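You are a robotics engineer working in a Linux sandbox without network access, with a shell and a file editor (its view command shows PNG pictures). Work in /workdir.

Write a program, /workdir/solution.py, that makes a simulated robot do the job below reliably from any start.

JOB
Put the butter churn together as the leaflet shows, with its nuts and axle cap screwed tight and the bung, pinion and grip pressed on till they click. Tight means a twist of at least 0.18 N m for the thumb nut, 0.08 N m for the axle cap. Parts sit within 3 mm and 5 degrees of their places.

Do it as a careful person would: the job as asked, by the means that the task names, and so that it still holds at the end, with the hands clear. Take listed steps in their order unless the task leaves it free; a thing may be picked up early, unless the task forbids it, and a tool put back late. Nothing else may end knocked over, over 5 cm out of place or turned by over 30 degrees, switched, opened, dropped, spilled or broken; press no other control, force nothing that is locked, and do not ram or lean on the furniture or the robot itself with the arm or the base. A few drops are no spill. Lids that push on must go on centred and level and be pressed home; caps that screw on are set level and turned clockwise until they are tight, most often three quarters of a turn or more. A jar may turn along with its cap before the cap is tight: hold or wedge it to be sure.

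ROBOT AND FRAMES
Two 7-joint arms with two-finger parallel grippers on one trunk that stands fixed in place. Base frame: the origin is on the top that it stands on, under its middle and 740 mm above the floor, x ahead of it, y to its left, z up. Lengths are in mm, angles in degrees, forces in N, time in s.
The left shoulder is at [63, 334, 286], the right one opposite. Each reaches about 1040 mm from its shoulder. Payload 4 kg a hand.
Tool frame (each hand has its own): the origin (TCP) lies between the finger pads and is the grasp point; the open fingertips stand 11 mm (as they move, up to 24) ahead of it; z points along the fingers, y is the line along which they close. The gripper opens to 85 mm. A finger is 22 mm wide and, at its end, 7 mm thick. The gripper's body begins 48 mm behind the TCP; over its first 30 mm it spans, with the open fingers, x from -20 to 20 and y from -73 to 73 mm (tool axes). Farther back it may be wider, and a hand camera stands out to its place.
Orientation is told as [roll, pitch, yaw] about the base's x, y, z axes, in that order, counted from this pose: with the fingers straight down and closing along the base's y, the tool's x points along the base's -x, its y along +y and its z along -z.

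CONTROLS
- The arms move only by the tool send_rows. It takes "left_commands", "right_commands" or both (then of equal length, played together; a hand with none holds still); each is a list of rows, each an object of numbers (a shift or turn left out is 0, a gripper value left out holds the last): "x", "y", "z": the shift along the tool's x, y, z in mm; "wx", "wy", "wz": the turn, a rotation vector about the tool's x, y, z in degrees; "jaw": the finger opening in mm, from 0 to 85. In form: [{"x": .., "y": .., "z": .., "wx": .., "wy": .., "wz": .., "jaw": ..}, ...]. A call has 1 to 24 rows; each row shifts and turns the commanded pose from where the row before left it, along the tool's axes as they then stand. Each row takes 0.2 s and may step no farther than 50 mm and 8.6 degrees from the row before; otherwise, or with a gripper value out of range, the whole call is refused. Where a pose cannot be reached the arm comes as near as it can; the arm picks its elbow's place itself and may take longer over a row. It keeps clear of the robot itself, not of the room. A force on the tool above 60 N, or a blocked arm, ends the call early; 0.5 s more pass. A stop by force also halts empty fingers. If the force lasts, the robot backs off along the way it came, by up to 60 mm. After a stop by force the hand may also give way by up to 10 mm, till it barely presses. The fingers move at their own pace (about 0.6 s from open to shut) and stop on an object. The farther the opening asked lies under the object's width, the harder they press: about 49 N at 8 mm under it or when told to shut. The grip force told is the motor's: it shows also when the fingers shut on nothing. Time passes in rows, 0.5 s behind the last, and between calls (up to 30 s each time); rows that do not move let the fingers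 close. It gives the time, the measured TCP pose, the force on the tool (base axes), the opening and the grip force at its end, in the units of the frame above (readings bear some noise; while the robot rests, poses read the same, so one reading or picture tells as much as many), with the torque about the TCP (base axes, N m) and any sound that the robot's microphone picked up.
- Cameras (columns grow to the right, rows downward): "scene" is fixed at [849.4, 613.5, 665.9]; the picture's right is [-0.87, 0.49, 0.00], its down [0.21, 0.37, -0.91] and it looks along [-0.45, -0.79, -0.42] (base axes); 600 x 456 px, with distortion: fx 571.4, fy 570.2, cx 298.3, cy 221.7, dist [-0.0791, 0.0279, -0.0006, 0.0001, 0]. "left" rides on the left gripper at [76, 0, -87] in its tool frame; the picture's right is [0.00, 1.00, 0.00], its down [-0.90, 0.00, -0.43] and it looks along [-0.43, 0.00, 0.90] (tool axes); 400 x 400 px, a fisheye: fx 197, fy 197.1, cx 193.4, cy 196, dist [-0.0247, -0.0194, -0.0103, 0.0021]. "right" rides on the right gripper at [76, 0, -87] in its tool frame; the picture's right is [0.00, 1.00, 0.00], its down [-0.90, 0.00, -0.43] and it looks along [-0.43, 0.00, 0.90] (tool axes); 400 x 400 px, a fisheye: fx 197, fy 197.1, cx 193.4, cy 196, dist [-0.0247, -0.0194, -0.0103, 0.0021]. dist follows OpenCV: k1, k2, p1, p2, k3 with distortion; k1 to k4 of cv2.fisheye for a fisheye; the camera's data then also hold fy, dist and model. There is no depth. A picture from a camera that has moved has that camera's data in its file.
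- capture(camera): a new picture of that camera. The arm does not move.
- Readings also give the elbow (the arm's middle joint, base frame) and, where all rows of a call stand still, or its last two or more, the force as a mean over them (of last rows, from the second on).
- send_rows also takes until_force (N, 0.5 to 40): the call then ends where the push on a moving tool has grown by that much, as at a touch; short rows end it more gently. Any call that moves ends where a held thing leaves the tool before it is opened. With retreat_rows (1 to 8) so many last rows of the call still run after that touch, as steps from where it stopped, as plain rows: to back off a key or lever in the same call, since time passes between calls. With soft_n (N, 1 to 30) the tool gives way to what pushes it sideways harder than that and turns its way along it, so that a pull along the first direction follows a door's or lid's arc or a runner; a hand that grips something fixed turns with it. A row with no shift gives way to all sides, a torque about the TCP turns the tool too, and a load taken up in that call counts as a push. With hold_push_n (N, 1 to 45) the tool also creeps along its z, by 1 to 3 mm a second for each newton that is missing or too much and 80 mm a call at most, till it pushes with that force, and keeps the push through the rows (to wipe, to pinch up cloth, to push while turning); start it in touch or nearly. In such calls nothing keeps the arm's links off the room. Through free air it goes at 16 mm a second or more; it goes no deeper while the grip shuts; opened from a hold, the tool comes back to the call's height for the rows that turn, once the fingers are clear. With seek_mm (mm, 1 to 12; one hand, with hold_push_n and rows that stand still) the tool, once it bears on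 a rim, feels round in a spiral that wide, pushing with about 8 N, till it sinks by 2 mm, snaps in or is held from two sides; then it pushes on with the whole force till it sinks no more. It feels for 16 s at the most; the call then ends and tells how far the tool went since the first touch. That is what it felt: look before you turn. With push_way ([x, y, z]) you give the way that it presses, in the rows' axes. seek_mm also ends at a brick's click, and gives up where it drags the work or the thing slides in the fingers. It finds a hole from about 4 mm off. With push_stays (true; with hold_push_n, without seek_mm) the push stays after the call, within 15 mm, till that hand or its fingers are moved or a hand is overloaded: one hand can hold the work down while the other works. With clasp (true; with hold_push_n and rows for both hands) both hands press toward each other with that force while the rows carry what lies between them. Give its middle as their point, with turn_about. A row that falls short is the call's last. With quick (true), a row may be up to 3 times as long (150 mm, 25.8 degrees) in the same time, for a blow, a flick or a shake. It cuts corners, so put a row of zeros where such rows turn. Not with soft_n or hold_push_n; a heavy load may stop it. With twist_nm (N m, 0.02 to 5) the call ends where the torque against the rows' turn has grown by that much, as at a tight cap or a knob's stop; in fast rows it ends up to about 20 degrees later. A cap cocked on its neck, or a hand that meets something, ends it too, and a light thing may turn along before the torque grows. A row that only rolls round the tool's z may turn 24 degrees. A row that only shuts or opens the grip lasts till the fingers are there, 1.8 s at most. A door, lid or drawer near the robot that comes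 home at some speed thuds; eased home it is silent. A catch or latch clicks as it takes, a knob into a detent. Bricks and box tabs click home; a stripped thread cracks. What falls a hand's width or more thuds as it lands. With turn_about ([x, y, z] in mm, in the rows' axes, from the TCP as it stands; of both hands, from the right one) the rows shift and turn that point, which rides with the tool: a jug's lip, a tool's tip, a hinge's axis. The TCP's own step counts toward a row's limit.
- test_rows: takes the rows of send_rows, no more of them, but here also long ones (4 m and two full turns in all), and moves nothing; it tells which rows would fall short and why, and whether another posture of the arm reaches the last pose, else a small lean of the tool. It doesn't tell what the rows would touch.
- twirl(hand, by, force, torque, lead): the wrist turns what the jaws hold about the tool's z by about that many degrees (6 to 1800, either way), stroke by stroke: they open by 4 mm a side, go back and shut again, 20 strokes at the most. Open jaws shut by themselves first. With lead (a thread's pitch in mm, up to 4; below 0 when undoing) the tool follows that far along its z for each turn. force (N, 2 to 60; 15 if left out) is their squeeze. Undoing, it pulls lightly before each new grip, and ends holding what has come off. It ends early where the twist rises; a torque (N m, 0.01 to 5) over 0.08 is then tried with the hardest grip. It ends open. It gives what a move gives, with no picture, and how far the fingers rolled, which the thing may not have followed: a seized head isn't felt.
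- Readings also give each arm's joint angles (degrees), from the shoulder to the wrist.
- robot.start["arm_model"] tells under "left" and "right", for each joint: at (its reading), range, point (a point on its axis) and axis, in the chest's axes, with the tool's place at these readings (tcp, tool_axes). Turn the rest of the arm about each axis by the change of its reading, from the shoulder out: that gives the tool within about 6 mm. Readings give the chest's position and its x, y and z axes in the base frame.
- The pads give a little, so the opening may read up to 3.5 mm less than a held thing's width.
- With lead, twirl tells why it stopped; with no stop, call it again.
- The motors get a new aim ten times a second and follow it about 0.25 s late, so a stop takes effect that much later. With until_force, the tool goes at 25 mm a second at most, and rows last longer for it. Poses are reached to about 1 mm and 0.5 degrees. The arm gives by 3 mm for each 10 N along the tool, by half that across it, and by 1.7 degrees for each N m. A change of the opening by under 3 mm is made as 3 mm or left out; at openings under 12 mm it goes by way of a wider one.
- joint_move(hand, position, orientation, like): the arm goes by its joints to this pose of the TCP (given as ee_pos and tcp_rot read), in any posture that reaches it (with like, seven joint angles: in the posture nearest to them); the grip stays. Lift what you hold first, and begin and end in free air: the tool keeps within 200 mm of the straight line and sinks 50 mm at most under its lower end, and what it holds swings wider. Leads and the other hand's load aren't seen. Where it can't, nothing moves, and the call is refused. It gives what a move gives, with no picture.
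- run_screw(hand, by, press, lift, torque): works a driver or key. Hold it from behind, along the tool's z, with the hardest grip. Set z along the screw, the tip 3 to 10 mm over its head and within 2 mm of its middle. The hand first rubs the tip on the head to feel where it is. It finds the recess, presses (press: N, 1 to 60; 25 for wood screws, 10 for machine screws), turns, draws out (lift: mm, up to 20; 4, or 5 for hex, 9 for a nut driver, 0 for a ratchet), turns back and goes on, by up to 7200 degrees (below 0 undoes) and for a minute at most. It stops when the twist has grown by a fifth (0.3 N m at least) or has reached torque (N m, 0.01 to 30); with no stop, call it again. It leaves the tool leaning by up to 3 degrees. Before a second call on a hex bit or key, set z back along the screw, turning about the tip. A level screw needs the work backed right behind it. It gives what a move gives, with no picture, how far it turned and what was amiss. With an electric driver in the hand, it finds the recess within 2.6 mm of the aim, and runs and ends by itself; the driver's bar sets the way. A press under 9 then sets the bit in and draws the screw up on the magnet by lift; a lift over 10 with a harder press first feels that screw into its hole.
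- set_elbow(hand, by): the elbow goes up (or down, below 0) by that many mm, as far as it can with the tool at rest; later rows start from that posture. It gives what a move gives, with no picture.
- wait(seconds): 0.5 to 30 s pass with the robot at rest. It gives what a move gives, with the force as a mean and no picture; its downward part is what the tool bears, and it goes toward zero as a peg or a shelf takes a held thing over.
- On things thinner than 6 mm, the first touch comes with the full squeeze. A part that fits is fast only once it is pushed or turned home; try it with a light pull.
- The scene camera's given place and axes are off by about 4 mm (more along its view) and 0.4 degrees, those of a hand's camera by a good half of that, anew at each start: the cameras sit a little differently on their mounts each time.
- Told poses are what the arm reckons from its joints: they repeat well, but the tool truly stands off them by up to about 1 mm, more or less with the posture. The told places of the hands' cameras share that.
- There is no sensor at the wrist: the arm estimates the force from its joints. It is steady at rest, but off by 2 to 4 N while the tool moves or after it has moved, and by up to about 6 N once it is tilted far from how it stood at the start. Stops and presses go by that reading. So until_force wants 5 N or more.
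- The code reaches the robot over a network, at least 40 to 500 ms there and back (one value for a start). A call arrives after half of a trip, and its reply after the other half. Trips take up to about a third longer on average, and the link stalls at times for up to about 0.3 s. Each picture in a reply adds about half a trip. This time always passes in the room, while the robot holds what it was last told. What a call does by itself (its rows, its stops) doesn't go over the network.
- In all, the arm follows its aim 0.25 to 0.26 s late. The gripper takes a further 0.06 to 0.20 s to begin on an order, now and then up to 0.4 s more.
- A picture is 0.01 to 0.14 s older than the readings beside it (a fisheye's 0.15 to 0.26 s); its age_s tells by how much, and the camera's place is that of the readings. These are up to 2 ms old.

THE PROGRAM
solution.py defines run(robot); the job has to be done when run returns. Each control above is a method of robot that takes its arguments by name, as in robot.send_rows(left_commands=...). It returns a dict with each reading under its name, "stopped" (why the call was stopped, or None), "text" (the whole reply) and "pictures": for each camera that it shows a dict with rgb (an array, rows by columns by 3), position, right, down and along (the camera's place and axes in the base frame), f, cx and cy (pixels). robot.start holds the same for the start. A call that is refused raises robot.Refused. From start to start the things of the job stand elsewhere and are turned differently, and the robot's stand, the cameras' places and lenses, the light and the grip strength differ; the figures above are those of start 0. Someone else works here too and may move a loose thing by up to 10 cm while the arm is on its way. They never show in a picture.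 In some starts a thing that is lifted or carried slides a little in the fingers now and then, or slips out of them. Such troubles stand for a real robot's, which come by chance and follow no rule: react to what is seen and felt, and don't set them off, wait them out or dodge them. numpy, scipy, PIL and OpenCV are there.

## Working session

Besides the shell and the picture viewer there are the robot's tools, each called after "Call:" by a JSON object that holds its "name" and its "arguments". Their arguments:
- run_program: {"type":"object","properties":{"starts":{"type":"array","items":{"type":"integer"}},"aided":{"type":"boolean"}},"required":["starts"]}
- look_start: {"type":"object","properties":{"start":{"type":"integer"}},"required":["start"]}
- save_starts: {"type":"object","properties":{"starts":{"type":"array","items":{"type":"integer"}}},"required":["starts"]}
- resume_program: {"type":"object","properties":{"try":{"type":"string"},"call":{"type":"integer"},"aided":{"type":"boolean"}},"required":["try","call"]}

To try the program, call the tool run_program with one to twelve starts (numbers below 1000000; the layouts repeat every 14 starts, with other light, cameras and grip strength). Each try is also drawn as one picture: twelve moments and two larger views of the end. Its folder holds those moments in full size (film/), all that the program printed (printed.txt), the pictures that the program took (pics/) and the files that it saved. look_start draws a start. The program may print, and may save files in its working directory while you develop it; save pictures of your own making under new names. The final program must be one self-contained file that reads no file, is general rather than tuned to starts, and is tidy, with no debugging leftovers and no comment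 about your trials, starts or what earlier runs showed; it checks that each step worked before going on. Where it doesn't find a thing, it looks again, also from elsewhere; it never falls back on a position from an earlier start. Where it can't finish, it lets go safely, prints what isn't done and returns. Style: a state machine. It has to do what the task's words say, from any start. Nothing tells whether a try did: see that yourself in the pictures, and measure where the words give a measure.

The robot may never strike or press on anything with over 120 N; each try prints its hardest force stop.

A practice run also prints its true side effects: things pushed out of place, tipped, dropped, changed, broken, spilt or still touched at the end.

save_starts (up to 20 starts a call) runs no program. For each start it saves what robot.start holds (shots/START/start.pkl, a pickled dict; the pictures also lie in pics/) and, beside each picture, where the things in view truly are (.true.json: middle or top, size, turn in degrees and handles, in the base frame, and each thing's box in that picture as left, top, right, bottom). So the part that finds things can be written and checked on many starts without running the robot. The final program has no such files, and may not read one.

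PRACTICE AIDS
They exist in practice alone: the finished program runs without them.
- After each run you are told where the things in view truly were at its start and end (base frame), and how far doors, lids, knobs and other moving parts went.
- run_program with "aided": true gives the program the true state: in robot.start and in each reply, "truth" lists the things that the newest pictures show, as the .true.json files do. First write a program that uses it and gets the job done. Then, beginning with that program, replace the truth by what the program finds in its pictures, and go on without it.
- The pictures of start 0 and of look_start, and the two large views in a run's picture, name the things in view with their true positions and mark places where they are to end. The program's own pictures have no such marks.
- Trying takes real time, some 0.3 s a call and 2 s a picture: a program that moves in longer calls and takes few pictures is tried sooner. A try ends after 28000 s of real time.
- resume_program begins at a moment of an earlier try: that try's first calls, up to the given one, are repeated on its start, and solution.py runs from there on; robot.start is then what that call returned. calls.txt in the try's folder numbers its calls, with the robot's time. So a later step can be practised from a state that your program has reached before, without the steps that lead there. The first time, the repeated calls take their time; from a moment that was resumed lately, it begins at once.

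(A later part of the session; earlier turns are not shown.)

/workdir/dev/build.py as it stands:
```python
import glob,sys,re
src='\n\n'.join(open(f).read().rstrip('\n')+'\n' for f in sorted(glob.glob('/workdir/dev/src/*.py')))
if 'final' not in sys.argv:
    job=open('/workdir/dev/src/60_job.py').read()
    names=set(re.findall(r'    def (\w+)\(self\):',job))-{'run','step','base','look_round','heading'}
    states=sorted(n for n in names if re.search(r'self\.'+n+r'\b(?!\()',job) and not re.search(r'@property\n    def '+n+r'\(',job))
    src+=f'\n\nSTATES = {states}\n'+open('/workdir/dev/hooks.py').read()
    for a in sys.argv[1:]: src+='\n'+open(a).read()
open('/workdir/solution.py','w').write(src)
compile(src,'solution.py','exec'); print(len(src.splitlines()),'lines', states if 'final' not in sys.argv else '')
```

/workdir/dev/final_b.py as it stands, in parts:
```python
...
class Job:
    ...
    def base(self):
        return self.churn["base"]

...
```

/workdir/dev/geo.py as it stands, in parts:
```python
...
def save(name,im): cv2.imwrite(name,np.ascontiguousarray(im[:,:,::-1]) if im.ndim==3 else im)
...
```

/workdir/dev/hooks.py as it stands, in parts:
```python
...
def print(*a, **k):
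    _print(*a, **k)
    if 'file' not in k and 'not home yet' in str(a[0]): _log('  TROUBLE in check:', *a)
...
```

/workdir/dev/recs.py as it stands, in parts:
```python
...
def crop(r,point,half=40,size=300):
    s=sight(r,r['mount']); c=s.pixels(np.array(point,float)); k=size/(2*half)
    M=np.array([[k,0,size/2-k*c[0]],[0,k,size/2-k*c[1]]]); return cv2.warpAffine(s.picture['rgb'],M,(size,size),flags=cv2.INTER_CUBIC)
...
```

Call:
{"name": "run_program", "arguments": {"starts": [72,73,74,75,76,77,78,79,80,81,82,83]}}

```text
start 72: the program ran to its end; ended at 1723 s after 679 calls; force stops 0; side effects: none; picture: runs/046_start72/film.png
truly, at the start (base frame, mm): churn base middle [210.0, -395.0, 96.0], turned 90.0 degrees; churn jar middle [94.0, -204.0, 48.0], turned 63.0 degrees; paddle dasher middle [132.0, -561.0, 85.0], turned 111.0 degrees; churn lid middle [246.0, -104.0, 13.0], turned 93.0 degrees; pillar middle [55.0, -698.0, 70.0], turned 66.0 degrees; pillar middle [76.0, -650.0, 70.0], turned 66.0 degrees; pillar middle [97.0, -603.0, 70.0], turned 66.0 degrees; gear bridge middle [295.0, -607.0, 10.0], turned 79.0 degrees; bearing bush middle [104.0, -691.0, 20.0], turned 66.0 degrees; gear wheel middle [246.0, -236.0, 12.0], turned 84.0 degrees; filler bung middle [125.0, -643.0, 20.0], turned 66.0 degrees; thumb nut middle [361.0, -487.0, 7.0], turned 80.0 degrees; thumb nut middle [381.0, -416.0, 7.0], turned 91.0 degrees; pinion middle [350.0, -361.0, 12.0], turned 111.0 degrees; axle cap middle [424.0, -318.0, 10.0], turned 129.0 degrees; crank grip middle [371.0, -218.0, 20.0], turned 77.0 degrees
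truly, at the end (base frame, mm): churn base middle [245.0, -404.0, 96.0], turned 100.0 degrees; churn jar middle [254.0, -402.0, 68.0], turned 149.0 degrees; paddle dasher middle [254.0, -402.0, 101.0], turned -164.0 degrees; churn lid middle [255.0, -402.0, 122.0], turned 99.0 degrees; pillar middle [190.0, -413.0, 80.0], turned 167.0 degrees; pillar middle [300.0, -456.0, 80.0], turned 160.0 degrees; pillar middle [279.0, -334.0, 80.0], turned 155.0 degrees; gear bridge middle [241.0, -404.0, 149.0], turned 100.0 degrees; bearing bush middle [255.0, -402.0, 149.0], turned 156.0 degrees; gear wheel middle [190.0, -414.0, 171.0], turned 99.0 degrees; filler bung middle [284.0, -397.0, 131.0], turned 124.0 degrees; thumb nut middle [301.0, -457.0, 157.0], turned 141.0 degrees; thumb nut middle [279.0, -335.0, 157.0], turned 105.0 degrees; pinion middle [255.0, -402.0, 171.0], turned 98.0 degrees; axle cap middle [190.0, -413.0, 188.0], turned 139.0 degrees; crank grip middle [185.0, -380.0, 187.0], turned 16.0 degrees

start 73: the program ran to its end; ended at 1767 s after 656 calls; force stops 0; side effects: none; picture: runs/046_start73/film.png
truly, at the start (base frame, mm): churn base middle [227.0, -389.0, 96.0], turned 85.0 degrees; churn jar middle [170.0, -225.0, 48.0], turned 86.0 degrees; paddle dasher middle [53.0, -500.0, 85.0], turned 134.0 degrees; churn lid middle [185.0, -96.0, 13.0], turned 70.0 degrees; pillar middle [36.0, -656.0, 70.0], turned 89.0 degrees; pillar middle [37.0, -604.0, 70.0], turned 89.0 degrees; pillar middle [37.0, -552.0, 70.0], turned 89.0 degrees; gear bridge middle [270.0, -645.0, 10.0], turned 124.0 degrees; bearing bush middle [79.0, -630.0, 20.0], turned 89.0 degrees; gear wheel middle [295.0, -230.0, 12.0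], turned 90.0 degrees; filler bung middle [79.0, -578.0, 20.0], turned 89.0 degrees; thumb nut middle [418.0, -383.0, 7.0], turned 67.0 degrees; thumb nut middle [387.0, -501.0, 7.0], turned 120.0 degrees; pinion middle [346.0, -320.0, 12.0], turned 88.0 degrees; axle cap middle [391.0, -246.0, 10.0], turned 70.0 degrees; crank grip middle [328.0, -111.0, 20.0], turned 125.0 degrees
truly, at the end (base frame, mm): churn base middle [237.0, -390.0, 96.0], turned 85.0 degrees; churn jar middle [247.0, -390.0, 68.0], turned 159.0 degrees; paddle dasher middle [247.0, -391.0, 101.0], turned -137.0 degrees; churn lid middle [247.0, -390.0, 122.0], turned 87.0 degrees; pillar middle [181.0, -385.0, 80.0], turned 177.0 degrees; pillar middle [288.0, -332.0, 80.0], turned 177.0 degrees; pillar middle [277.0, -455.0, 80.0], turned 178.0 degrees; gear bridge middle [232.0, -389.0, 149.0], turned 85.0 degrees; bearing bush middle [247.0, -391.0, 149.0], turned 174.0 degrees; gear wheel middle [182.0, -385.0, 171.0], turned 84.0 degrees; filler bung middle [277.0, -392.0, 131.0], turned 107.0 degrees; thumb nut middle [288.0, -332.0, 157.0], turned 60.0 degrees; thumb nut middle [277.0, -455.0, 157.0], turned 125.0 degrees; pinion middle [247.0, -391.0, 171.0], turned 112.0 degrees; axle cap middle [182.0, -385.0, 188.0], turned 51.0 degrees; crank grip middle [185.0, -351.0, 187.0], turned 29.0 degrees

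start 74: the program ran to its end; ended at 1631 s after 682 calls; force stops 0; side effects: none; picture: runs/046_start74/film.png
truly, at the start (base frame, mm): churn base middle [209.0, -391.0, 96.0], turned 91.0 degrees; churn jar middle [119.0, -204.0, 48.0], turned 84.0 degrees; paddle dasher middle [54.0, -551.0, 85.0], turned 159.0 degrees; churn lid middle [283.0, -103.0, 13.0], turned 73.0 degrees; pillar middle [103.0, -699.0, 70.0], turned 114.0 degrees; pillar middle [82.0, -652.0, 70.0], turned 114.0 degrees; pillar middle [61.0, -604.0, 70.0], turned 114.0 degrees; gear bridge middle [365.0, -643.0, 10.0], turned 97.0 degrees; bearing bush middle [131.0, -659.0, 20.0], turned 114.0 degrees; gear wheel middle [259.0, -236.0, 12.0], turned 92.0 degrees; filler bung middle [110.0, -611.0, 20.0], turned 114.0 degrees; thumb nut middle [322.0, -515.0, 7.0], turned 103.0 degrees; thumb nut middle [374.0, -432.0, 7.0], turned 67.0 degrees; pinion middle [382.0, -364.0, 12.0], turned 108.0 degrees; axle cap middle [400.0, -239.0, 10.0], turned 101.0 degrees; crank grip middle [391.0, -143.0, 20.0], turned 89.0 degrees
truly, at the end (base frame, mm): churn base middle [237.0, -389.0, 96.0], turned 91.0 degrees; churn jar middle [247.0, -389.0, 68.0], turned 167.0 degrees; paddle dasher middle [247.0, -390.0, 101.0], turned -105.0 degrees; churn lid middle [248.0, -389.0, 122.0], turned 91.0 degrees; pillar middle [284.0, -450.0, 80.0], turned -163.0 degrees; pillar middle [182.0, -389.0, 80.0], turned -159.0 degrees; pillar middle [283.0, -326.0, 80.0], turned -156.0 degrees; gear bridge middle [233.0, -389.0, 149.0], turned 91.0 degrees; bearing bush middle [248.0, -389.0, 149.0], turned -167.0 degrees; gear wheel middle [182.0, -389.0, 171.0],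 turned 90.0 degrees; filler bung middle [278.0, -389.0, 131.0], turned 113.0 degrees; thumb nut middle [284.0, -450.0, 157.0], turned 179.0 degrees; thumb nut middle [283.0, -326.0, 157.0], turned 68.0 degrees; pinion middle [247.0, -390.0, 171.0], turned 113.0 degrees; axle cap middle [182.0, -389.0, 188.0], turned 90.0 degrees; crank grip middle [182.0, -355.0, 187.0], turned 9.0 degrees

start 75: the program ran to its end; ended at 2038 s after 932 calls; force stops 0; side effects: none; picture: runs/046_start75/film.png
truly, at the start (base frame, mm): churn base middle [210.0, -395.0, 96.0], turned 90.0 degrees; churn jar middle [81.0, -206.0, 48.0], turned 87.0 degrees; paddle dasher middle [109.0, -558.0, 85.0], turned 122.0 degrees; churn lid middle [215.0, -98.0, 13.0], turned 100.0 degrees; pillar middle [61.0, -707.0, 70.0], turned 77.0 degrees; pillar middle [72.0, -656.0, 70.0], turned 77.0 degrees; pillar middle [84.0, -605.0, 70.0], turned 77.0 degrees; gear bridge middle [262.0, -644.0, 10.0], turned 95.0 degrees; bearing bush middle [108.0, -690.0, 20.0], turned 77.0 degrees; gear wheel middle [288.0, -233.0, 12.0], turned 93.0 degrees; filler bung middle [119.0, -640.0, 20.0], turned 77.0 degrees; thumb nut middle [322.0, -525.0, 7.0], turned 87.0 degrees; thumb nut middle [326.0, -356.0, 7.0], turned 64.0 degrees; pinion middle [427.0, -414.0, 12.0], turned 83.0 degrees; axle cap middle [417.0, -327.0, 10.0], turned 103.0 degrees; crank grip middle [369.0, -252.0, 20.0], turned 78.0 degrees
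truly, at the end (base frame, mm): churn base middle [244.0, -407.0, 96.0], turned 101.0 degrees; churn jar middle [254.0, -405.0, 68.0], turned 165.0 degrees; paddle dasher middle [254.0, -406.0, 101.0], turned -134.0 degrees; churn lid middle [255.0, -405.0, 122.0], turned 100.0 degrees; pillar middle [190.0, -417.0, 80.0], turned 179.0 degrees; pillar middle [277.0, -337.0, 80.0], turned 177.0 degrees; pillar middle [301.0, -458.0, 80.0], turned 174.0 degrees; gear bridge middle [240.0, -408.0, 149.0], turned 101.0 degrees; bearing bush middle [255.0, -406.0, 149.0], turned 170.0 degrees; gear wheel middle [190.0, -418.0, 171.0], turned 100.0 degrees; filler bung middle [284.0, -400.0, 131.0], turned 127.0 degrees; thumb nut middle [301.0, -459.0, 157.0], turned 13.0 degrees; thumb nut middle [277.0, -337.0, 157.0], turned 62.0 degrees; pinion middle [255.0, -406.0, 171.0], turned 126.0 degrees; axle cap middle [190.0, -417.0, 188.0], turned 115.0 degrees; crank grip middle [184.0, -384.0, 187.0], turned -54.0 degrees
the wheel is not home yet: 0.0 mm high, 0.2 mm aside, 2.7 degrees askew
press: the grip did not click
press: the grip did not click
press: the grip did not click
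take: the fingers read 0.0 mm on the grip

start 76: the program ran to its end; ended at 1476 s after 644 calls; force stops 0; side effects: none; picture: runs/046_start76/film.png
truly, at the start (base frame, mm): churn base middle [203.0, -387.0, 96.0], turned 94.0 degrees; churn jar middle [79.0, -207.0, 48.0], turned 91.0 degrees; paddle dasher middle [112.0, -563.0, 85.0], turned 136.0 degrees; churn lid middle [175.0, -83.0, 13.0], turned 82.0 degrees; pillar middle [99.0, -719.0, 70.0], turned 91.0 degrees; pillar middle [98.0, -667.0, 70.0], turned 91.0 degrees; pillar middle [98.0, -615.0, 70.0], turned 91.0 degrees; gear bridge middle [287.0, -650.0, 10.0], turned 66.0 degrees; bearing bush middle [141.0, -692.0, 20.0], turned 91.0 degrees; gear wheel middle [295.0, -230.0, 12.0], turned 90.0 degrees; filler bung middle [140.0, -640.0, 20.0], turned 91.0 degrees; thumb nut middle [407.0, -475.0, 7.0], turned 120.0 degrees; thumb nut middle [237.0, -512.0, 7.0], turned 98.0 degrees; pinion middle [369.0, -356.0, 12.0], turned 86.0 degrees; axle cap middle [431.0, -306.0, 10.0], turned 87.0 degrees; crank grip middle [435.0, -234.0, 20.0], turned 100.0 degrees
truly, at the end (base frame, mm): churn base middle [244.0, -391.0, 96.0], turned 103.0 degrees; churn jar middle [254.0, -389.0, 68.0], turned 161.0 degrees; paddle dasher middle [254.0, -389.0, 101.0], turned -123.0 degrees; churn lid middle [254.0, -389.0, 122.0], turned 103.0 degrees; pillar middle [189.0, -403.0, 80.0], turned -169.0 degrees; pillar middle [302.0, -441.0, 80.0], turned -169.0 degrees; pillar middle [275.0, -320.0, 80.0], turned -170.0 degrees; gear bridge middle [240.0, -392.0, 149.0], turned 103.0 degrees; bearing bush middle [254.0, -389.0, 149.0], turned -179.0 degrees; gear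 wheel middle [189.0, -403.0, 171.0], turned 101.0 degrees; filler bung middle [284.0, -383.0, 131.0], turned 128.0 degrees; thumb nut middle [302.0, -441.0, 157.0], turned 141.0 degrees; thumb nut middle [275.0, -320.0, 157.0], turned 140.0 degrees; pinion middle [254.0, -389.0, 171.0], turned 97.0 degrees; axle cap middle [190.0, -403.0, 188.0], turned 97.0 degrees; crank grip middle [183.0, -370.0, 187.0], turned 45.0 degrees

start 77: the program ran to its end; ended at 1769 s after 704 calls; force stops 0; side effects: none; picture: runs/046_start77/film.png
truly, at the start (base frame, mm): churn base middle [211.0, -386.0, 96.0], turned 94.0 degrees; churn jar middle [92.0, -205.0, 48.0], turned 95.0 degrees; paddle dasher middle [49.0, -546.0, 85.0], turned 162.0 degrees; churn lid middle [200.0, -78.0, 13.0], turned 91.0 degrees; pillar middle [107.0, -691.0, 70.0], turned 117.0 degrees; pillar middle [83.0, -645.0, 70.0], turned 117.0 degrees; pillar middle [60.0, -599.0, 70.0], turned 117.0 degrees; gear bridge middle [356.0, -642.0, 10.0], turned 89.0 degrees; bearing bush middle [133.0, -649.0, 20.0], turned 117.0 degrees; gear wheel middle [295.0, -230.0, 12.0], turned 90.0 degrees; filler bung middle [109.0, -602.0, 20.0], turned 117.0 degrees; thumb nut middle [326.0, -528.0, 7.0], turned 80.0 degrees; thumb nut middle [392.0, -493.0, 7.0], turned 99.0 degrees; pinion middle [391.0, -365.0, 12.0], turned 104.0 degrees; axle cap middle [404.0, -239.0, 10.0], turned 88.0 degrees; crank grip middle [375.0, -183.0, 20.0], turned 93.0 degrees
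truly, at the end (base frame, mm): churn base middle [236.0, -384.0, 96.0], turned 95.0 degrees; churn jar middle [245.0, -384.0, 68.0], turned 167.0 degrees; paddle dasher middle [246.0, -384.0, 101.0], turned -96.0 degrees; churn lid middle [246.0, -383.0, 122.0], turned 94.0 degrees; pillar middle [287.0, -442.0, 80.0], turned -155.0 degrees; pillar middle [180.0, -389.0, 80.0], turned -152.0 degrees; pillar middle [276.0, -318.0, 80.0], turned -142.0 degrees; gear bridge middle [232.0, -384.0, 149.0], turned 95.0 degrees; bearing bush middle [246.0, -383.0, 149.0], turned -159.0 degrees; gear wheel middle [181.0, -389.0, 171.0], turned 95.0 degrees; filler bung middle [276.0, -381.0, 131.0], turned 105.0 degrees; thumb nut middle [287.0, -442.0, 157.0], turned 102.0 degrees; thumb nut middle [276.0, -318.0, 157.0], turned 121.0 degrees; pinion middle [246.0, -384.0, 171.0], turned 117.0 degrees; axle cap middle [181.0, -389.0, 188.0], turned 80.0 degrees; crank grip middle [177.0, -355.0, 187.0], turned 29.0 degrees
carry: the bridge slipped out of the fingers

start 78: the program ran to its end; ended at 1743 s after 788 calls; force stops 0; side effects: none; picture: runs/046_start78/film.png
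truly, at the start (base frame, mm): churn base middle [210.0, -345.0, 96.0], turned 90.0 degrees; churn jar middle [83.0, -178.0, 48.0], turned 67.0 degrees; paddle dasher middle [142.0, -494.0, 85.0], turned 142.0 degrees; churn lid middle [153.0, -41.0, 13.0], turned 98.0 degrees; pillar middle [145.0, -650.0, 70.0], turned 97.0 degrees; pillar middle [139.0, -599.0, 70.0], turned 97.0 degrees; pillar middle [133.0, -547.0, 70.0], turned 97.0 degrees; gear bridge middle [298.0, -611.0, 10.0], turned 82.0 degrees; bearing bush middle [184.0, -620.0, 20.0], turned 97.0 degrees; gear wheel middle [275.0, -186.0, 12.0], turned 93.0 degrees; filler bung middle [178.0, -568.0, 20.0], turned 97.0 degrees; thumb nut middle [323.0, -477.0, 7.0], turned 95.0 degrees; thumb nut middle [336.0, -287.0, 7.0], turned 58.0 degrees; pinion middle [400.0, -279.0, 12.0], turned 111.0 degrees; axle cap middle [378.0, -224.0, 10.0], turned 85.0 degrees; crank grip middle [307.0, -68.0, 20.0], turned 56.0 degrees
truly, at the end (base frame, mm): churn base middle [251.0, -346.0, 96.0], turned 91.0 degrees; churn jar middle [261.0, -346.0, 68.0], turned 156.0 degrees; paddle dasher middle [261.0, -347.0, 101.0], turned -145.0 degrees; churn lid middle [262.0, -346.0, 122.0], turned 91.0 degrees; pillar middle [295.0, -283.0, 80.0], turned -180.0 degrees; pillar middle [195.0, -347.0, 80.0], turned 179.0 degrees; pillar middle [297.0, -408.0, 80.0], turned 170.0 degrees; gear bridge middle [247.0, -346.0, 149.0], turned 91.0 degrees; bearing bush middle [261.0, -347.0, 149.0], turned -70.0 degrees; gear wheel middle [195.0, -347.0, 171.0], turned 89.0 degrees; filler bung middle [292.0, -346.0, 131.0], turned 111.0 degrees; thumb nut middle [296.0, -283.0, 157.0], turned 108.0 degrees; thumb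 nut middle [297.0, -407.0, 157.0], turned 29.0 degrees; pinion middle [262.0, -347.0, 171.0], turned 117.0 degrees; axle cap middle [195.0, -347.0, 188.0], turned 69.0 degrees; crank grip middle [196.0, -313.0, 187.0], turned -35.0 degrees
carry: the bush slipped out of the fingers

start 79: the program ran to its end; ended at 1637 s after 684 calls; force stops 0; side effects: none; picture: runs/046_start79/film.png
truly, at the start (base frame, mm): churn base middle [210.0, -395.0, 96.0], turned 90.0 degrees; churn jar middle [83.0, -196.0, 48.0], turned 72.0 degrees; paddle dasher middle [102.0, -560.0, 85.0], turned 124.0 degrees; churn lid middle [261.0, -102.0, 13.0], turned 108.0 degrees; pillar middle [59.0, -711.0, 70.0], turned 79.0 degrees; pillar middle [69.0, -659.0, 70.0], turned 79.0 degrees; pillar middle [78.0, -608.0, 70.0], turned 79.0 degrees; gear bridge middle [303.0, -646.0, 10.0], turned 89.0 degrees; bearing bush middle [105.0, -693.0, 20.0], turned 79.0 degrees; gear wheel middle [300.0, -240.0, 12.0], turned 89.0 degrees; filler bung middle [115.0, -642.0, 20.0], turned 79.0 degrees; thumb nut middle [239.0, -524.0, 7.0], turned 125.0 degrees; thumb nut middle [350.0, -413.0, 7.0], turned 57.0 degrees; pinion middle [332.0, -330.0, 12.0], turned 90.0 degrees; axle cap middle [386.0, -269.0, 10.0], turned 125.0 degrees; crank grip middle [382.0, -177.0, 20.0], turned 86.0 degrees
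truly, at the end (base frame, mm): churn base middle [245.0, -403.0, 96.0], turned 99.0 degrees; churn jar middle [255.0, -400.0, 68.0], turned 148.0 degrees; paddle dasher middle [255.0, -400.0, 101.0], turned -148.0 degrees; churn lid middle [256.0, -400.0, 122.0], turned 100.0 degrees; pillar middle [190.0, -411.0, 80.0], turned -179.0 degrees; pillar middle [280.0, -334.0, 80.0], turned 177.0 degrees; pillar middle [300.0, -456.0, 80.0], turned 175.0 degrees; gear bridge middle [241.0, -403.0, 149.0], turned 99.0 degrees; bearing bush middle [255.0, -400.0, 149.0], turned 170.0 degrees; gear wheel middle [191.0, -412.0, 171.0], turned 99.0 degrees; filler bung middle [285.0, -395.0, 131.0], turned 119.0 degrees; thumb nut middle [281.0, -334.0, 157.0], turned -170.0 degrees; thumb nut middle [301.0, -456.0, 157.0], turned 32.0 degrees; pinion middle [255.0, -400.0, 171.0], turned 99.0 degrees; axle cap middle [191.0, -411.0, 188.0], turned 123.0 degrees; crank grip middle [186.0, -378.0, 187.0], turned 19.0 degrees

start 80: the program ran to its end; ended at 1469 s after 648 calls; force stops 0; side effects: none; picture: runs/046_start80/film.png
truly, at the start (base frame, mm): churn base middle [231.0, -388.0, 96.0], turned 95.0 degrees; churn jar middle [76.0, -202.0, 48.0], turned 72.0 degrees; paddle dasher middle [69.0, -536.0, 85.0], turned 153.0 degrees; churn lid middle [313.0, -96.0, 13.0], turned 85.0 degrees; pillar middle [103.0, -689.0, 70.0], turned 108.0 degrees; pillar middle [87.0, -639.0, 70.0], turned 108.0 degrees; pillar middle [71.0, -590.0, 70.0], turned 108.0 degrees; gear bridge middle [273.0, -640.0, 10.0], turned 84.0 degrees; bearing bush middle [135.0, -651.0, 20.0], turned 108.0 degrees; gear wheel middle [295.0, -230.0, 12.0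], turned 90.0 degrees; filler bung middle [119.0, -601.0, 20.0], turned 108.0 degrees; thumb nut middle [422.0, -443.0, 7.0], turned 120.0 degrees; thumb nut middle [358.0, -489.0, 7.0], turned 91.0 degrees; pinion middle [378.0, -361.0, 12.0], turned 65.0 degrees; axle cap middle [402.0, -284.0, 10.0], turned 113.0 degrees; crank grip middle [383.0, -233.0, 20.0], turned 74.0 degrees
truly, at the end (base frame, mm): churn base middle [234.0, -388.0, 96.0], turned 95.0 degrees; churn jar middle [244.0, -387.0, 68.0], turned 134.0 degrees; paddle dasher middle [244.0, -387.0, 101.0], turned -134.0 degrees; churn lid middle [245.0, -387.0, 122.0], turned 94.0 degrees; pillar middle [285.0, -446.0, 80.0], turned -171.0 degrees; pillar middle [179.0, -393.0, 80.0], turned -162.0 degrees; pillar middle [275.0, -322.0, 80.0], turned -169.0 degrees; gear bridge middle [230.0, -388.0, 149.0], turned 95.0 degrees; bearing bush middle [245.0, -387.0, 149.0], turned -172.0 degrees; gear wheel middle [179.0, -393.0, 171.0], turned 96.0 degrees; filler bung middle [275.0, -385.0, 131.0], turned 121.0 degrees; thumb nut middle [286.0, -446.0, 157.0], turned 123.0 degrees; thumb nut middle [275.0, -322.0, 157.0], turned 105.0 degrees; pinion middle [244.0, -388.0, 171.0], turned 58.0 degrees; axle cap middle [179.0, -393.0, 188.0], turned 141.0 degrees; crank grip middle [176.0, -360.0, 187.0], turned 9.0 degrees

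start 81: the program ran to its end; ended at 1800 s after 727 calls; force stops 0; side effects: none; picture: runs/046_start81/film.png
truly, at the start (base frame, mm): churn base middle [225.0, -387.0, 96.0], turned 85.0 degrees; churn jar middle [103.0, -190.0, 48.0], turned 70.0 degrees; paddle dasher middle [74.0, -538.0, 85.0], turned 143.0 degrees; churn lid middle [240.0, -95.0, 13.0], turned 92.0 degrees; pillar middle [82.0, -694.0, 70.0], turned 98.0 degrees; pillar middle [74.0, -643.0, 70.0], turned 98.0 degrees; pillar middle [67.0, -591.0, 70.0], turned 98.0 degrees; gear bridge middle [315.0, -633.0, 10.0], turned 114.0 degrees; bearing bush middle [120.0, -663.0, 20.0], turned 98.0 degrees; gear wheel middle [295.0, -230.0, 12.0], turned 90.0 degrees; filler bung middle [112.0, -611.0, 20.0], turned 98.0 degrees; thumb nut middle [420.0, -439.0, 7.0], turned 74.0 degrees; thumb nut middle [358.0, -424.0, 7.0], turned 100.0 degrees; pinion middle [371.0, -333.0, 12.0], turned 116.0 degrees; axle cap middle [385.0, -266.0, 10.0], turned 70.0 degrees; crank grip middle [405.0, -207.0, 20.0], turned 112.0 degrees
truly, at the end (base frame, mm): churn base middle [239.0, -389.0, 96.0], turned 85.0 degrees; churn jar middle [249.0, -390.0, 68.0], turned 149.0 degrees; paddle dasher middle [249.0, -390.0, 101.0], turned -134.0 degrees; churn lid middle [249.0, -390.0, 122.0], turned 84.0 degrees; pillar middle [279.0, -455.0, 80.0], turned 178.0 degrees; pillar middle [184.0, -383.0, 80.0], turned 179.0 degrees; pillar middle [291.0, -331.0, 80.0], turned -180.0 degrees; gear bridge middle [235.0, -388.0, 149.0], turned 85.0 degrees; bearing bush middle [250.0, -390.0, 149.0], turned 172.0 degrees; gear wheel middle [184.0, -384.0, 171.0], turned 84.0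 degrees; filler bung middle [279.0, -393.0, 131.0], turned 99.0 degrees; thumb nut middle [290.0, -331.0, 157.0], turned 74.0 degrees; thumb nut middle [279.0, -455.0, 157.0], turned 52.0 degrees; pinion middle [249.0, -391.0, 171.0], turned 107.0 degrees; axle cap middle [184.0, -383.0, 188.0], turned 56.0 degrees; crank grip middle [187.0, -350.0, 187.0], turned 54.0 degrees
the lid is not home yet: 0.0 mm high, 0.2 mm aside, 4.5 degrees askew
take: the fingers read 0.0 mm on the bush

start 82: the program ran to its end; ended at 1778 s after 751 calls; force stops 0; side effects: none; picture: runs/046_start82/film.png
truly, at the start (base frame, mm): churn base middle [210.0, -395.0, 96.0], turned 90.0 degrees; churn jar middle [89.0, -208.0, 48.0], turned 100.0 degrees; paddle dasher middle [123.0, -554.0, 85.0], turned 113.0 degrees; churn lid middle [271.0, -105.0, 13.0], turned 105.0 degrees; pillar middle [51.0, -694.0, 70.0], turned 68.0 degrees; pillar middle [71.0, -645.0, 70.0], turned 68.0 degrees; pillar middle [90.0, -597.0, 70.0], turned 68.0 degrees; gear bridge middle [317.0, -599.0, 10.0], turned 78.0 degrees; bearing bush middle [100.0, -685.0, 20.0], turned 68.0 degrees; gear wheel middle [236.0, -240.0, 12.0], turned 86.0 degrees; filler bung middle [119.0, -637.0, 20.0], turned 68.0 degrees; thumb nut middle [427.0, -472.0, 7.0], turned 63.0 degrees; thumb nut middle [347.0, -456.0, 7.0], turned 64.0 degrees; pinion middle [340.0, -317.0, 12.0], turned 71.0 degrees; axle cap middle [352.0, -395.0, 10.0], turned 57.0 degrees; crank grip middle [403.0, -255.0, 20.0], turned 64.0 degrees
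truly, at the end (base frame, mm): churn base middle [240.0, -400.0, 96.0], turned 96.0 degrees; churn jar middle [250.0, -400.0, 68.0], turned 172.0 degrees; paddle dasher middle [250.0, -400.0, 101.0], turned -150.0 degrees; churn lid middle [251.0, -400.0, 122.0], turned 96.0 degrees; pillar middle [279.0, -334.0, 80.0], turned 166.0 degrees; pillar middle [185.0, -407.0, 80.0], turned 152.0 degrees; pillar middle [293.0, -458.0, 80.0], turned 152.0 degrees; gear bridge middle [236.0, -401.0, 149.0], turned 96.0 degrees; bearing bush middle [250.0, -400.0, 149.0], turned 158.0 degrees; gear wheel middle [185.0, -407.0, 171.0], turned 94.0 degrees; filler bung middle [280.0, -397.0, 131.0], turned 123.0 degrees; thumb nut middle [279.0, -334.0, 157.0], turned 72.0 degrees; thumb nut middle [292.0, -457.0, 157.0], turned 41.0 degrees; pinion middle [250.0, -401.0, 171.0], turned 93.0 degrees; axle cap middle [185.0, -406.0, 188.0], turned 79.0 degrees; crank grip middle [182.0, -373.0, 187.0], turned 5.0 degrees
the wheel is not home yet: 0.0 mm high, 0.6 mm aside, 2.9 degrees askew

start 83: the program ran to its end; ended at 1670 s after 672 calls; force stops 0; side effects: none; picture: runs/046_start83/film.png
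truly, at the start (base frame, mm): churn base middle [217.0, -388.0, 96.0], turned 85.0 degrees; churn jar middle [101.0, -206.0, 48.0], turned 93.0 degrees; paddle dasher middle [64.0, -548.0, 85.0], turned 144.0 degrees; churn lid middle [233.0, -88.0, 13.0], turned 78.0 degrees; pillar middle [75.0, -705.0, 70.0], turned 99.0 degrees; pillar middle [66.0, -653.0, 70.0], turned 99.0 degrees; pillar middle [58.0, -602.0, 70.0], turned 99.0 degrees; gear bridge middle [259.0, -596.0, 10.0], turned 95.0 degrees; bearing bush middle [112.0, -672.0, 20.0], turned 99.0 degrees; gear wheel middle [295.0, -230.0, 12.0], turned 90.0 degrees; filler bung middle [103.0, -621.0, 20.0], turned 99.0 degrees; thumb nut middle [418.0, -475.0, 7.0], turned 67.0 degrees; thumb nut middle [361.0, -435.0, 7.0], turned 71.0 degrees; pinion middle [365.0, -331.0, 12.0], turned 112.0 degrees; axle cap middle [393.0, -240.0, 10.0], turned 94.0 degrees; crank grip middle [386.0, -177.0, 20.0], turned 96.0 degrees
truly, at the end (base frame, mm): churn base middle [238.0, -389.0, 96.0], turned 85.0 degrees; churn jar middle [248.0, -390.0, 68.0], turned 165.0 degrees; paddle dasher middle [248.0, -390.0, 101.0], turned -123.0 degrees; churn lid middle [248.0, -390.0, 122.0], turned 86.0 degrees; pillar middle [279.0, -454.0, 80.0], turned 178.0 degrees; pillar middle [183.0, -384.0, 80.0], turned -179.0 degrees; pillar middle [288.0, -331.0, 80.0], turned -177.0 degrees; gear bridge middle [234.0, -389.0, 149.0], turned 85.0 degrees; bearing bush middle [248.0, -390.0, 149.0], turned 176.0 degrees; gear wheel middle [183.0, -385.0, 171.0], turned 85.0 degrees; filler bung middle [278.0, -392.0, 132.0], turned 106.0 degrees; thumb nut middle [279.0, -454.0, 157.0], turned 74.0 degrees; thumb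 nut middle [289.0, -331.0, 157.0], turned 69.0 degrees; pinion middle [248.0, -391.0, 171.0], turned 78.0 degrees; axle cap middle [183.0, -384.0, 188.0], turned 75.0 degrees; crank grip middle [186.0, -351.0, 187.0], turned 18.0 degrees
```

```bash
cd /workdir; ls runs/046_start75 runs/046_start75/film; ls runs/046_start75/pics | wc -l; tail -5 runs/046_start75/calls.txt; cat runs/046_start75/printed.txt
```

```text
runs/046_start75:
calls.txt
film
film.png
pics
printed.txt
solution.py

runs/046_start75/film:
00_0s.png
01_52s.png
02_99s.png
03_161s.png
04_257s.png
05_400s.png
06_650s.png
07_863s.png
08_1103s.png
09_1361s.png
10_1699s.png
11_2038s.png
242
928 2031.1 s send_rows
929 2031.3 s capture
930 2032.8 s send_rows
931 2036.0 s send_rows
932 2038.0 s send_rows
the wheel is not home yet: 0.0 mm high, 0.2 mm aside, 2.7 degrees askew
press: the grip did not click
press: the grip did not click
press: the grip did not click
take: the fingers read 0.0 mm on the grip
```

View /workdir/runs/046_start75/film.png

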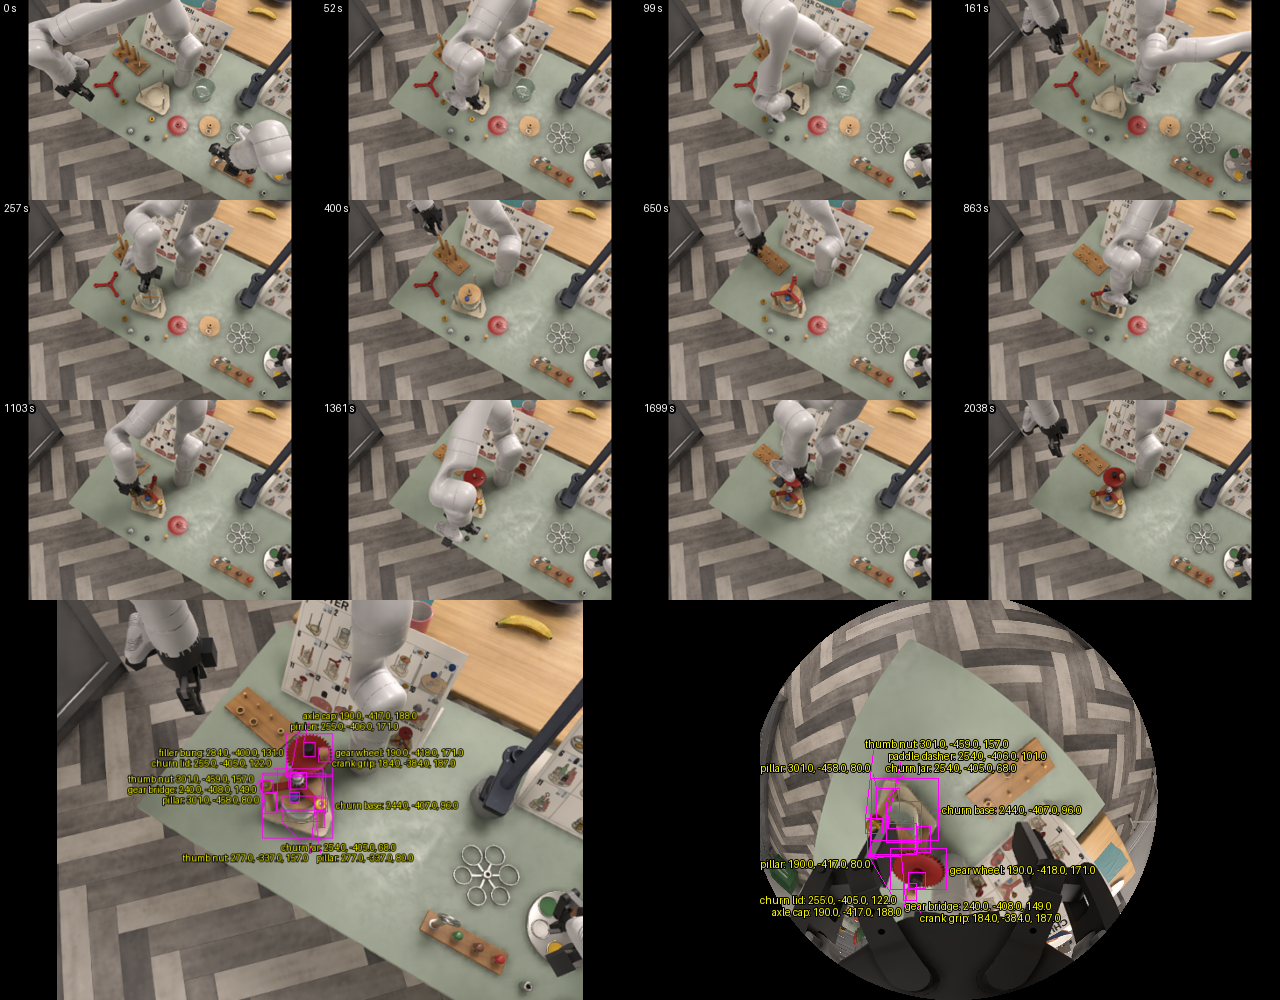

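```bash
cd /workdir; awk '$2>1480' runs/046_start75/calls.txt | awk '{k=$4; if(k=="capture"||k=="twirl"||k=="joint_move") print prev" .. "$0; prev=$1}' | head -70; ls runs/046_start75/pics | tail -70 | grep png | tr '\n' ' '
```

```text
 .. 633 1511.2 s twirl
633 .. 634 1531.7 s twirl
639 .. 640 1538.1 s capture
643 .. 644 1544.4 s capture
647 .. 648 1551.4 s capture
653 .. 654 1565.0 s capture
662 .. 663 1577.6 s capture
685 .. 686 1604.1 s capture
705 .. 706 1625.4 s capture
721 .. 722 1650.3 s capture
727 .. 728 1663.8 s capture
737 .. 738 1678.5 s capture
741 .. 742 1684.8 s capture
745 .. 746 1689.9 s capture
749 .. 750 1694.5 s capture
753 .. 754 1699.4 s capture
757 .. 758 1704.3 s capture
761 .. 762 1709.0 s capture
766 .. 767 1728.0 s capture
772 .. 773 1741.8 s capture
778 .. 779 1756.0 s capture
801 .. 802 1811.5 s capture
807 .. 808 1825.7 s capture
813 .. 814 1839.9 s capture
838 .. 839 1901.9 s capture
844 .. 845 1914.9 s capture
850 .. 851 1927.9 s capture
854 .. 855 1932.8 s capture
860 .. 861 1946.2 s capture
870 .. 871 1960.3 s capture
916 .. 917 2014.5 s capture
920 .. 921 2020.9 s capture
924 .. 925 2025.0 s capture
928 .. 929 2031.3 s capture
671_right.png 680_right.png 688_right.png 703_right.png 707_right.png 711_right.png 717_right.png 726_right.png 749_right.png 770_right.png 786_right.png 792_right.png 802_right.png 806_right.png 810_right.png 814_right.png 819_right.png 823_right.png 827_right.png 832_right.png 838_right.png 844_right.png 868_right.png 874_right.png 880_right.png 906_right.png 912_right.png 918_right.png 922_right.png 928_right.png 938_right.png 985_right.png 989_right.png 993_right.png 997_right.png 
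```

```bash
cd /workdir; cat > dev/endcheck46.py <<'E'
import numpy as np
# base(x,y,yaw) jar dasher lid(x,y,yaw) pillars bridge(x,y,yaw) bush wheel(x,y,yaw) bung nuts pinion cap grip
R={
72:dict(base=(245,-404,100),jar=(254,-402),dasher=(254,-402),lid=(255,-402,99),pil=[(190,-413),(300,-456),(279,-334)],bridge=(241,-404,100),bush=(255,-402),wheel=(190,-414,99),bung=(284,-397),nuts=[(301,-457),(279,-335)],pinion=(255,-402),cap=(190,-413),grip=(185,-380)),
73:dict(base=(237,-390,85),jar=(247,-390),dasher=(247,-391),lid=(247,-390,87),pil=[(181,-385),(288,-332),(277,-455)],bridge=(232,-389,85),bush=(247,-391),wheel=(182,-385,84),bung=(277,-392),nuts=[(288,-332),(277,-455)],pinion=(247,-391),cap=(182,-385),grip=(185,-351)),
74:dict(base=(237,-389,91),jar=(247,-389),dasher=(247,-390),lid=(248,-389,91),pil=[(284,-450),(182,-389),(283,-326)],bridge=(233,-389,91),bush=(248,-389),wheel=(182,-389,90),bung=(278,-389),nuts=[(284,-450),(283,-326)],pinion=(247,-390),cap=(182,-389),grip=(182,-355)),
75:dict(base=(244,-407,101),jar=(254,-405),dasher=(254,-406),lid=(255,-405,100),pil=[(190,-417),(277,-337),(301,-458)],bridge=(240,-408,101),bush=(255,-406),wheel=(190,-418,100),bung=(284,-400),nuts=[(301,-459),(277,-337)],pinion=(255,-406),cap=(190,-417),grip=(184,-384)),
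76:dict(base=(244,-391,103),jar=(254,-389),dasher=(254,-389),lid=(254,-389,103),pil=[(189,-403),(302,-441),(275,-320)],bridge=(240,-392,103),bush=(254,-389),wheel=(189,-403,101),bung=(284,-383),nuts=[(302,-441),(275,-320)],pinion=(254,-389),cap=(190,-403),grip=(183,-370)),
77:dict(base=(236,-384,95),jar=(245,-384),dasher=(246,-384),lid=(246,-383,94),pil=[(287,-442),(180,-389),(276,-318)],bridge=(232,-384,95),bush=(246,-383),wheel=(181,-389,95),bung=(276,-381),nuts=[(287,-442),(276,-318)],pinion=(246,-384),cap=(181,-389),grip=(177,-355)),
78:dict(base=(251,-346,91),jar=(261,-346),dasher=(261,-347),lid=(262,-346,91),pil=[(295,-283),(195,-347),(297,-408)],bridge=(247,-346,91),bush=(261,-347),wheel=(195,-347,89),bung=(292,-346),nuts=[(296,-283),(297,-407)],pinion=(262,-347),cap=(195,-347),grip=(196,-313)),
79:dict(base=(245,-403,99),jar=(255,-400),dasher=(255,-400),lid=(256,-400,100),pil=[(190,-411),(280,-334),(300,-456)],bridge=(241,-403,99),bush=(255,-400),wheel=(191,-412,99),bung=(285,-395),nuts=[(281,-334),(301,-456)],pinion=(255,-400),cap=(191,-411),grip=(186,-378)),
80:dict(base=(234,-388,95),jar=(244,-387),dasher=(244,-387),lid=(245,-387,94),pil=[(285,-446),(179,-393),(275,-322)],bridge=(230,-388,95),bush=(245,-387),wheel=(179,-393,96),bung=(275,-385),nuts=[(286,-446),(275,-322)],pinion=(244,-388),cap=(179,-393),grip=(176,-360)),
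81:dict(base=(239,-389,85),jar=(249,-390),dasher=(249,-390),lid=(249,-390,84),pil=[(279,-455),(184,-383),(291,-331)],bridge=(235,-388,85),bush=(250,-390),wheel=(184,-384,84),bung=(279,-393),nuts=[(290,-331),(279,-455)],pinion=(249,-391),cap=(184,-383),grip=(187,-350)),
82:dict(base=(240,-400,96),jar=(250,-400),dasher=(250,-400),lid=(251,-400,96),pil=[(279,-334),(185,-407),(293,-458)],bridge=(236,-401,96),bush=(250,-400),wheel=(185,-407,94),bung=(280,-397),nuts=[(279,-334),(292,-457)],pinion=(250,-401),cap=(185,-406),grip=(182,-373)),
83:dict(base=(238,-389,85),jar=(248,-390),dasher=(248,-390),lid=(248,-390,86),pil=[(279,-454),(183,-384),(288,-331)],bridge=(234,-389,85),bush=(248,-390),wheel=(183,-385,85),bung=(278,-392),nuts=[(279,-454),(289,-331)],pinion=(248,-391),cap=(183,-384),grip=(186,-351)),
}
rods=np.array([(-65.6,0),(35.7,62.1),(35.7,-62.1)])
for s,r in R.items():
    a=np.radians(r['base'][2]-90); M=np.array([[np.cos(a),-np.sin(a)],[np.sin(a),np.cos(a)]]); o=np.array(r['base'][:2])+M@(10.4,0)
    L=lambda p:(np.array(p[:2])-o)@M
    e={k:np.linalg.norm(L(r[k])-t) for k,t in dict(jar=(0,0),dasher=(0,0),lid=(0,0),bush=(0,0),pinion=(0,0),bung=(30,0),bridge=(-14.4,0),wheel=rods[0],cap=rods[0],grip=(-65.6,34)).items()}
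    e['pil']=max(np.linalg.norm(rods-L(p),axis=1).min() for p in r['pil']); e['nut']=max(np.linalg.norm(rods[1:]-L(p),axis=1).min() for p in r['nuts'])
    k=max(e,key=e.get); print(s,'worst offset %s %.1f mm'%(k,e[k]),'turn lid/bridge/wheel',[r[k][2]-r['base'][2] for k in('lid','bridge','wheel')])
E
python3 dev/endcheck46.py
```

```text
72 worst offset pil 1.7 mm turn lid/bridge/wheel [-1, 0, -1]
73 worst offset bung 1.5 mm turn lid/bridge/wheel [2, 0, -1]
74 worst offset dasher 1.2 mm turn lid/bridge/wheel [0, 0, -1]
75 worst offset bush 1.3 mm turn lid/bridge/wheel [-1, 0, -1]
76 worst offset wheel 1.3 mm turn lid/bridge/wheel [0, 0, -2]
77 worst offset jar 1.6 mm turn lid/bridge/wheel [-1, 0, 0]
78 worst offset pil 1.4 mm turn lid/bridge/wheel [0, 0, -2]
79 worst offset bung 1.7 mm turn lid/bridge/wheel [1, 0, 0]
80 worst offset grip 1.1 mm turn lid/bridge/wheel [-1, 0, 1]
81 worst offset cap 1.2 mm turn lid/bridge/wheel [-1, 0, -1]
82 worst offset pinion 2.1 mm turn lid/bridge/wheel [0, 0, -2]
83 worst offset pil 1.3 mm turn lid/bridge/wheel [1, 0, 0]
```

```bash
cd /workdir; python3 - <<'E'
from PIL import Image, ImageDraw
ids=[726,749,770,786,792,802,838,844,868,874,880,906,912,918,922,928,938,985,989,993]
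W=Image.new('RGB',(5*320,4*320))
for i,n in enumerate(ids):
    im=Image.open(f'runs/046_start75/pics/{n}_right.png').convert('RGB').crop((100,120,300,320)).resize((320,320),Image.LANCZOS)
    ImageDraw.Draw(im).text((4,4),str(n),fill='yellow')
    W.paste(im,(i%5*320,i//5*320))
W.save('pics/m75.png')
E
```

```text
(no output)
```

View /workdir/pics/m75.png

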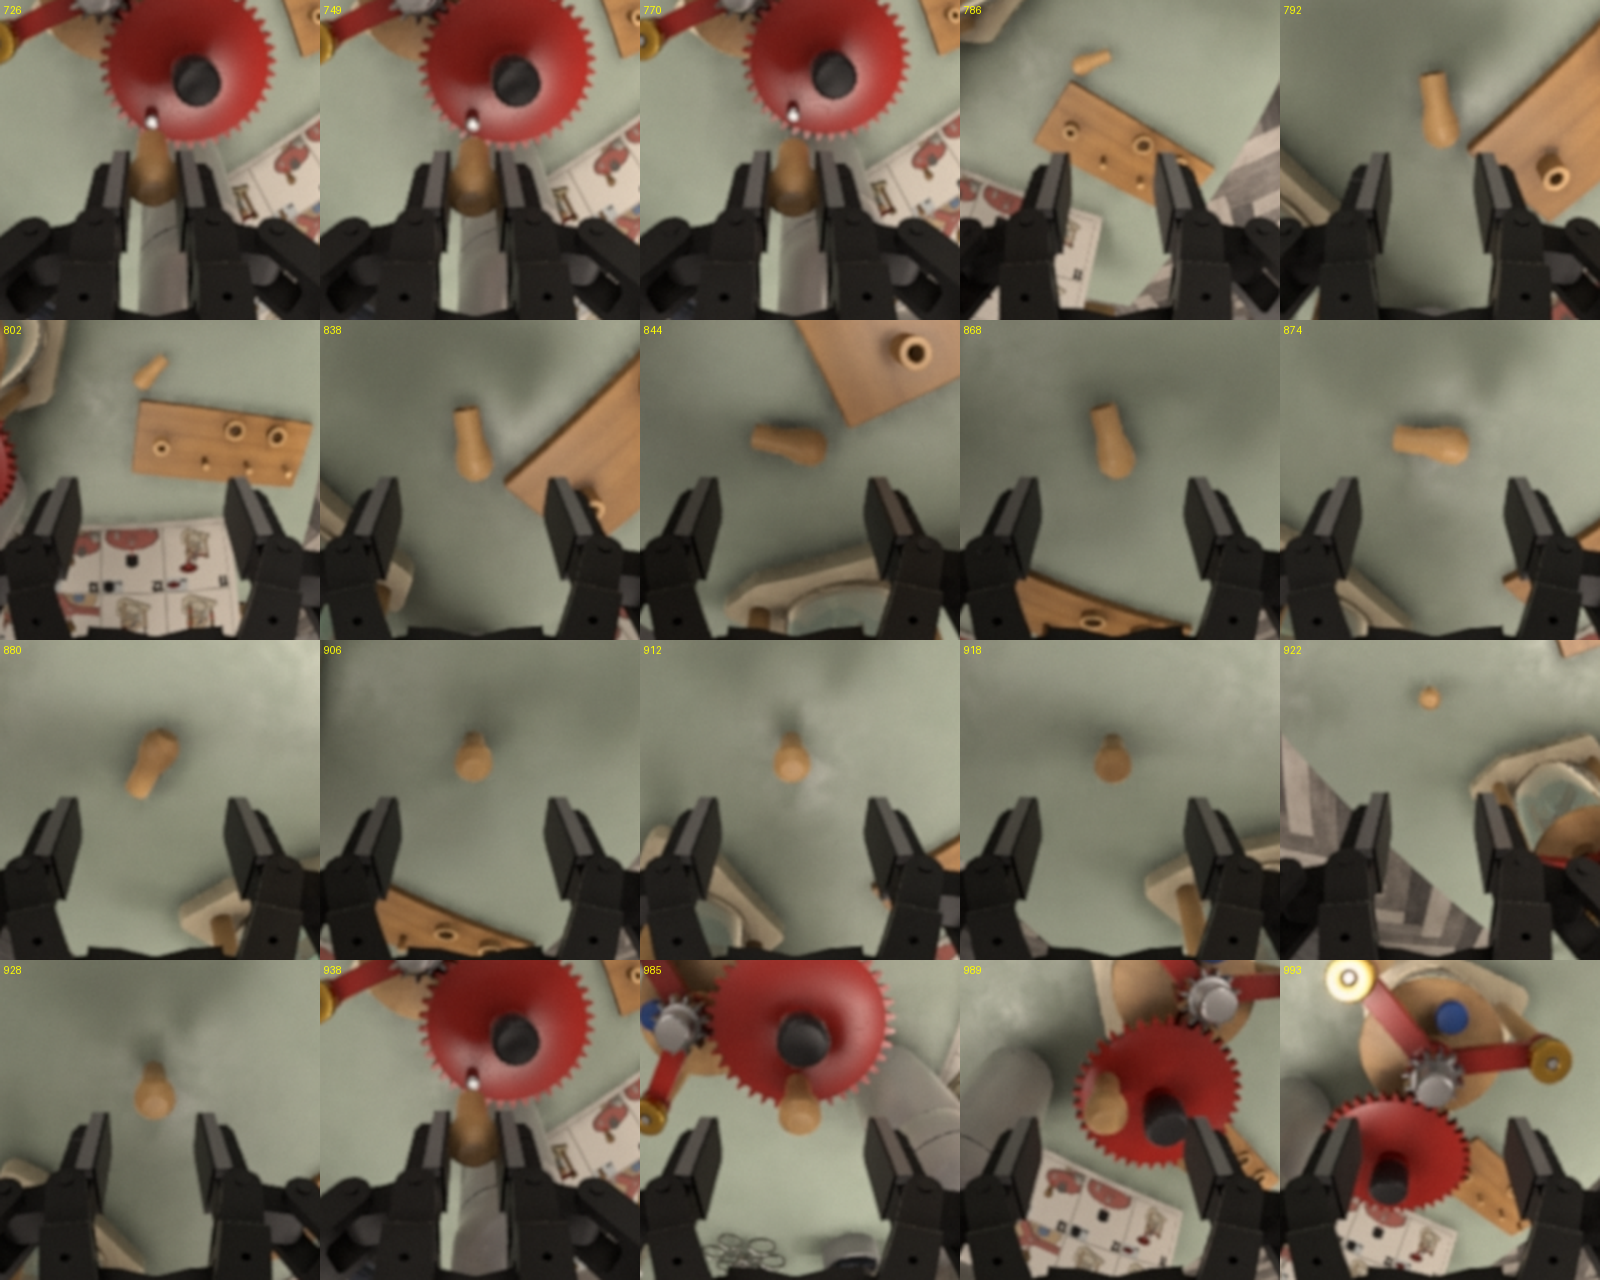

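```bash
cd /workdir; python3 dev/build.py
```

```text
1844 lines ['aim', 'carry', 'check', 'choose', 'find', 'finish', 'insert', 'inspect', 'make_room', 'next_step', 'pick_up', 'press', 'press_on_top', 'pull_base', 'recover', 'regrip', 'release', 'review', 'screw', 'set_aside', 'stand_up', 'survey', 'take', 'thread_jar', 'turn_lid']
```

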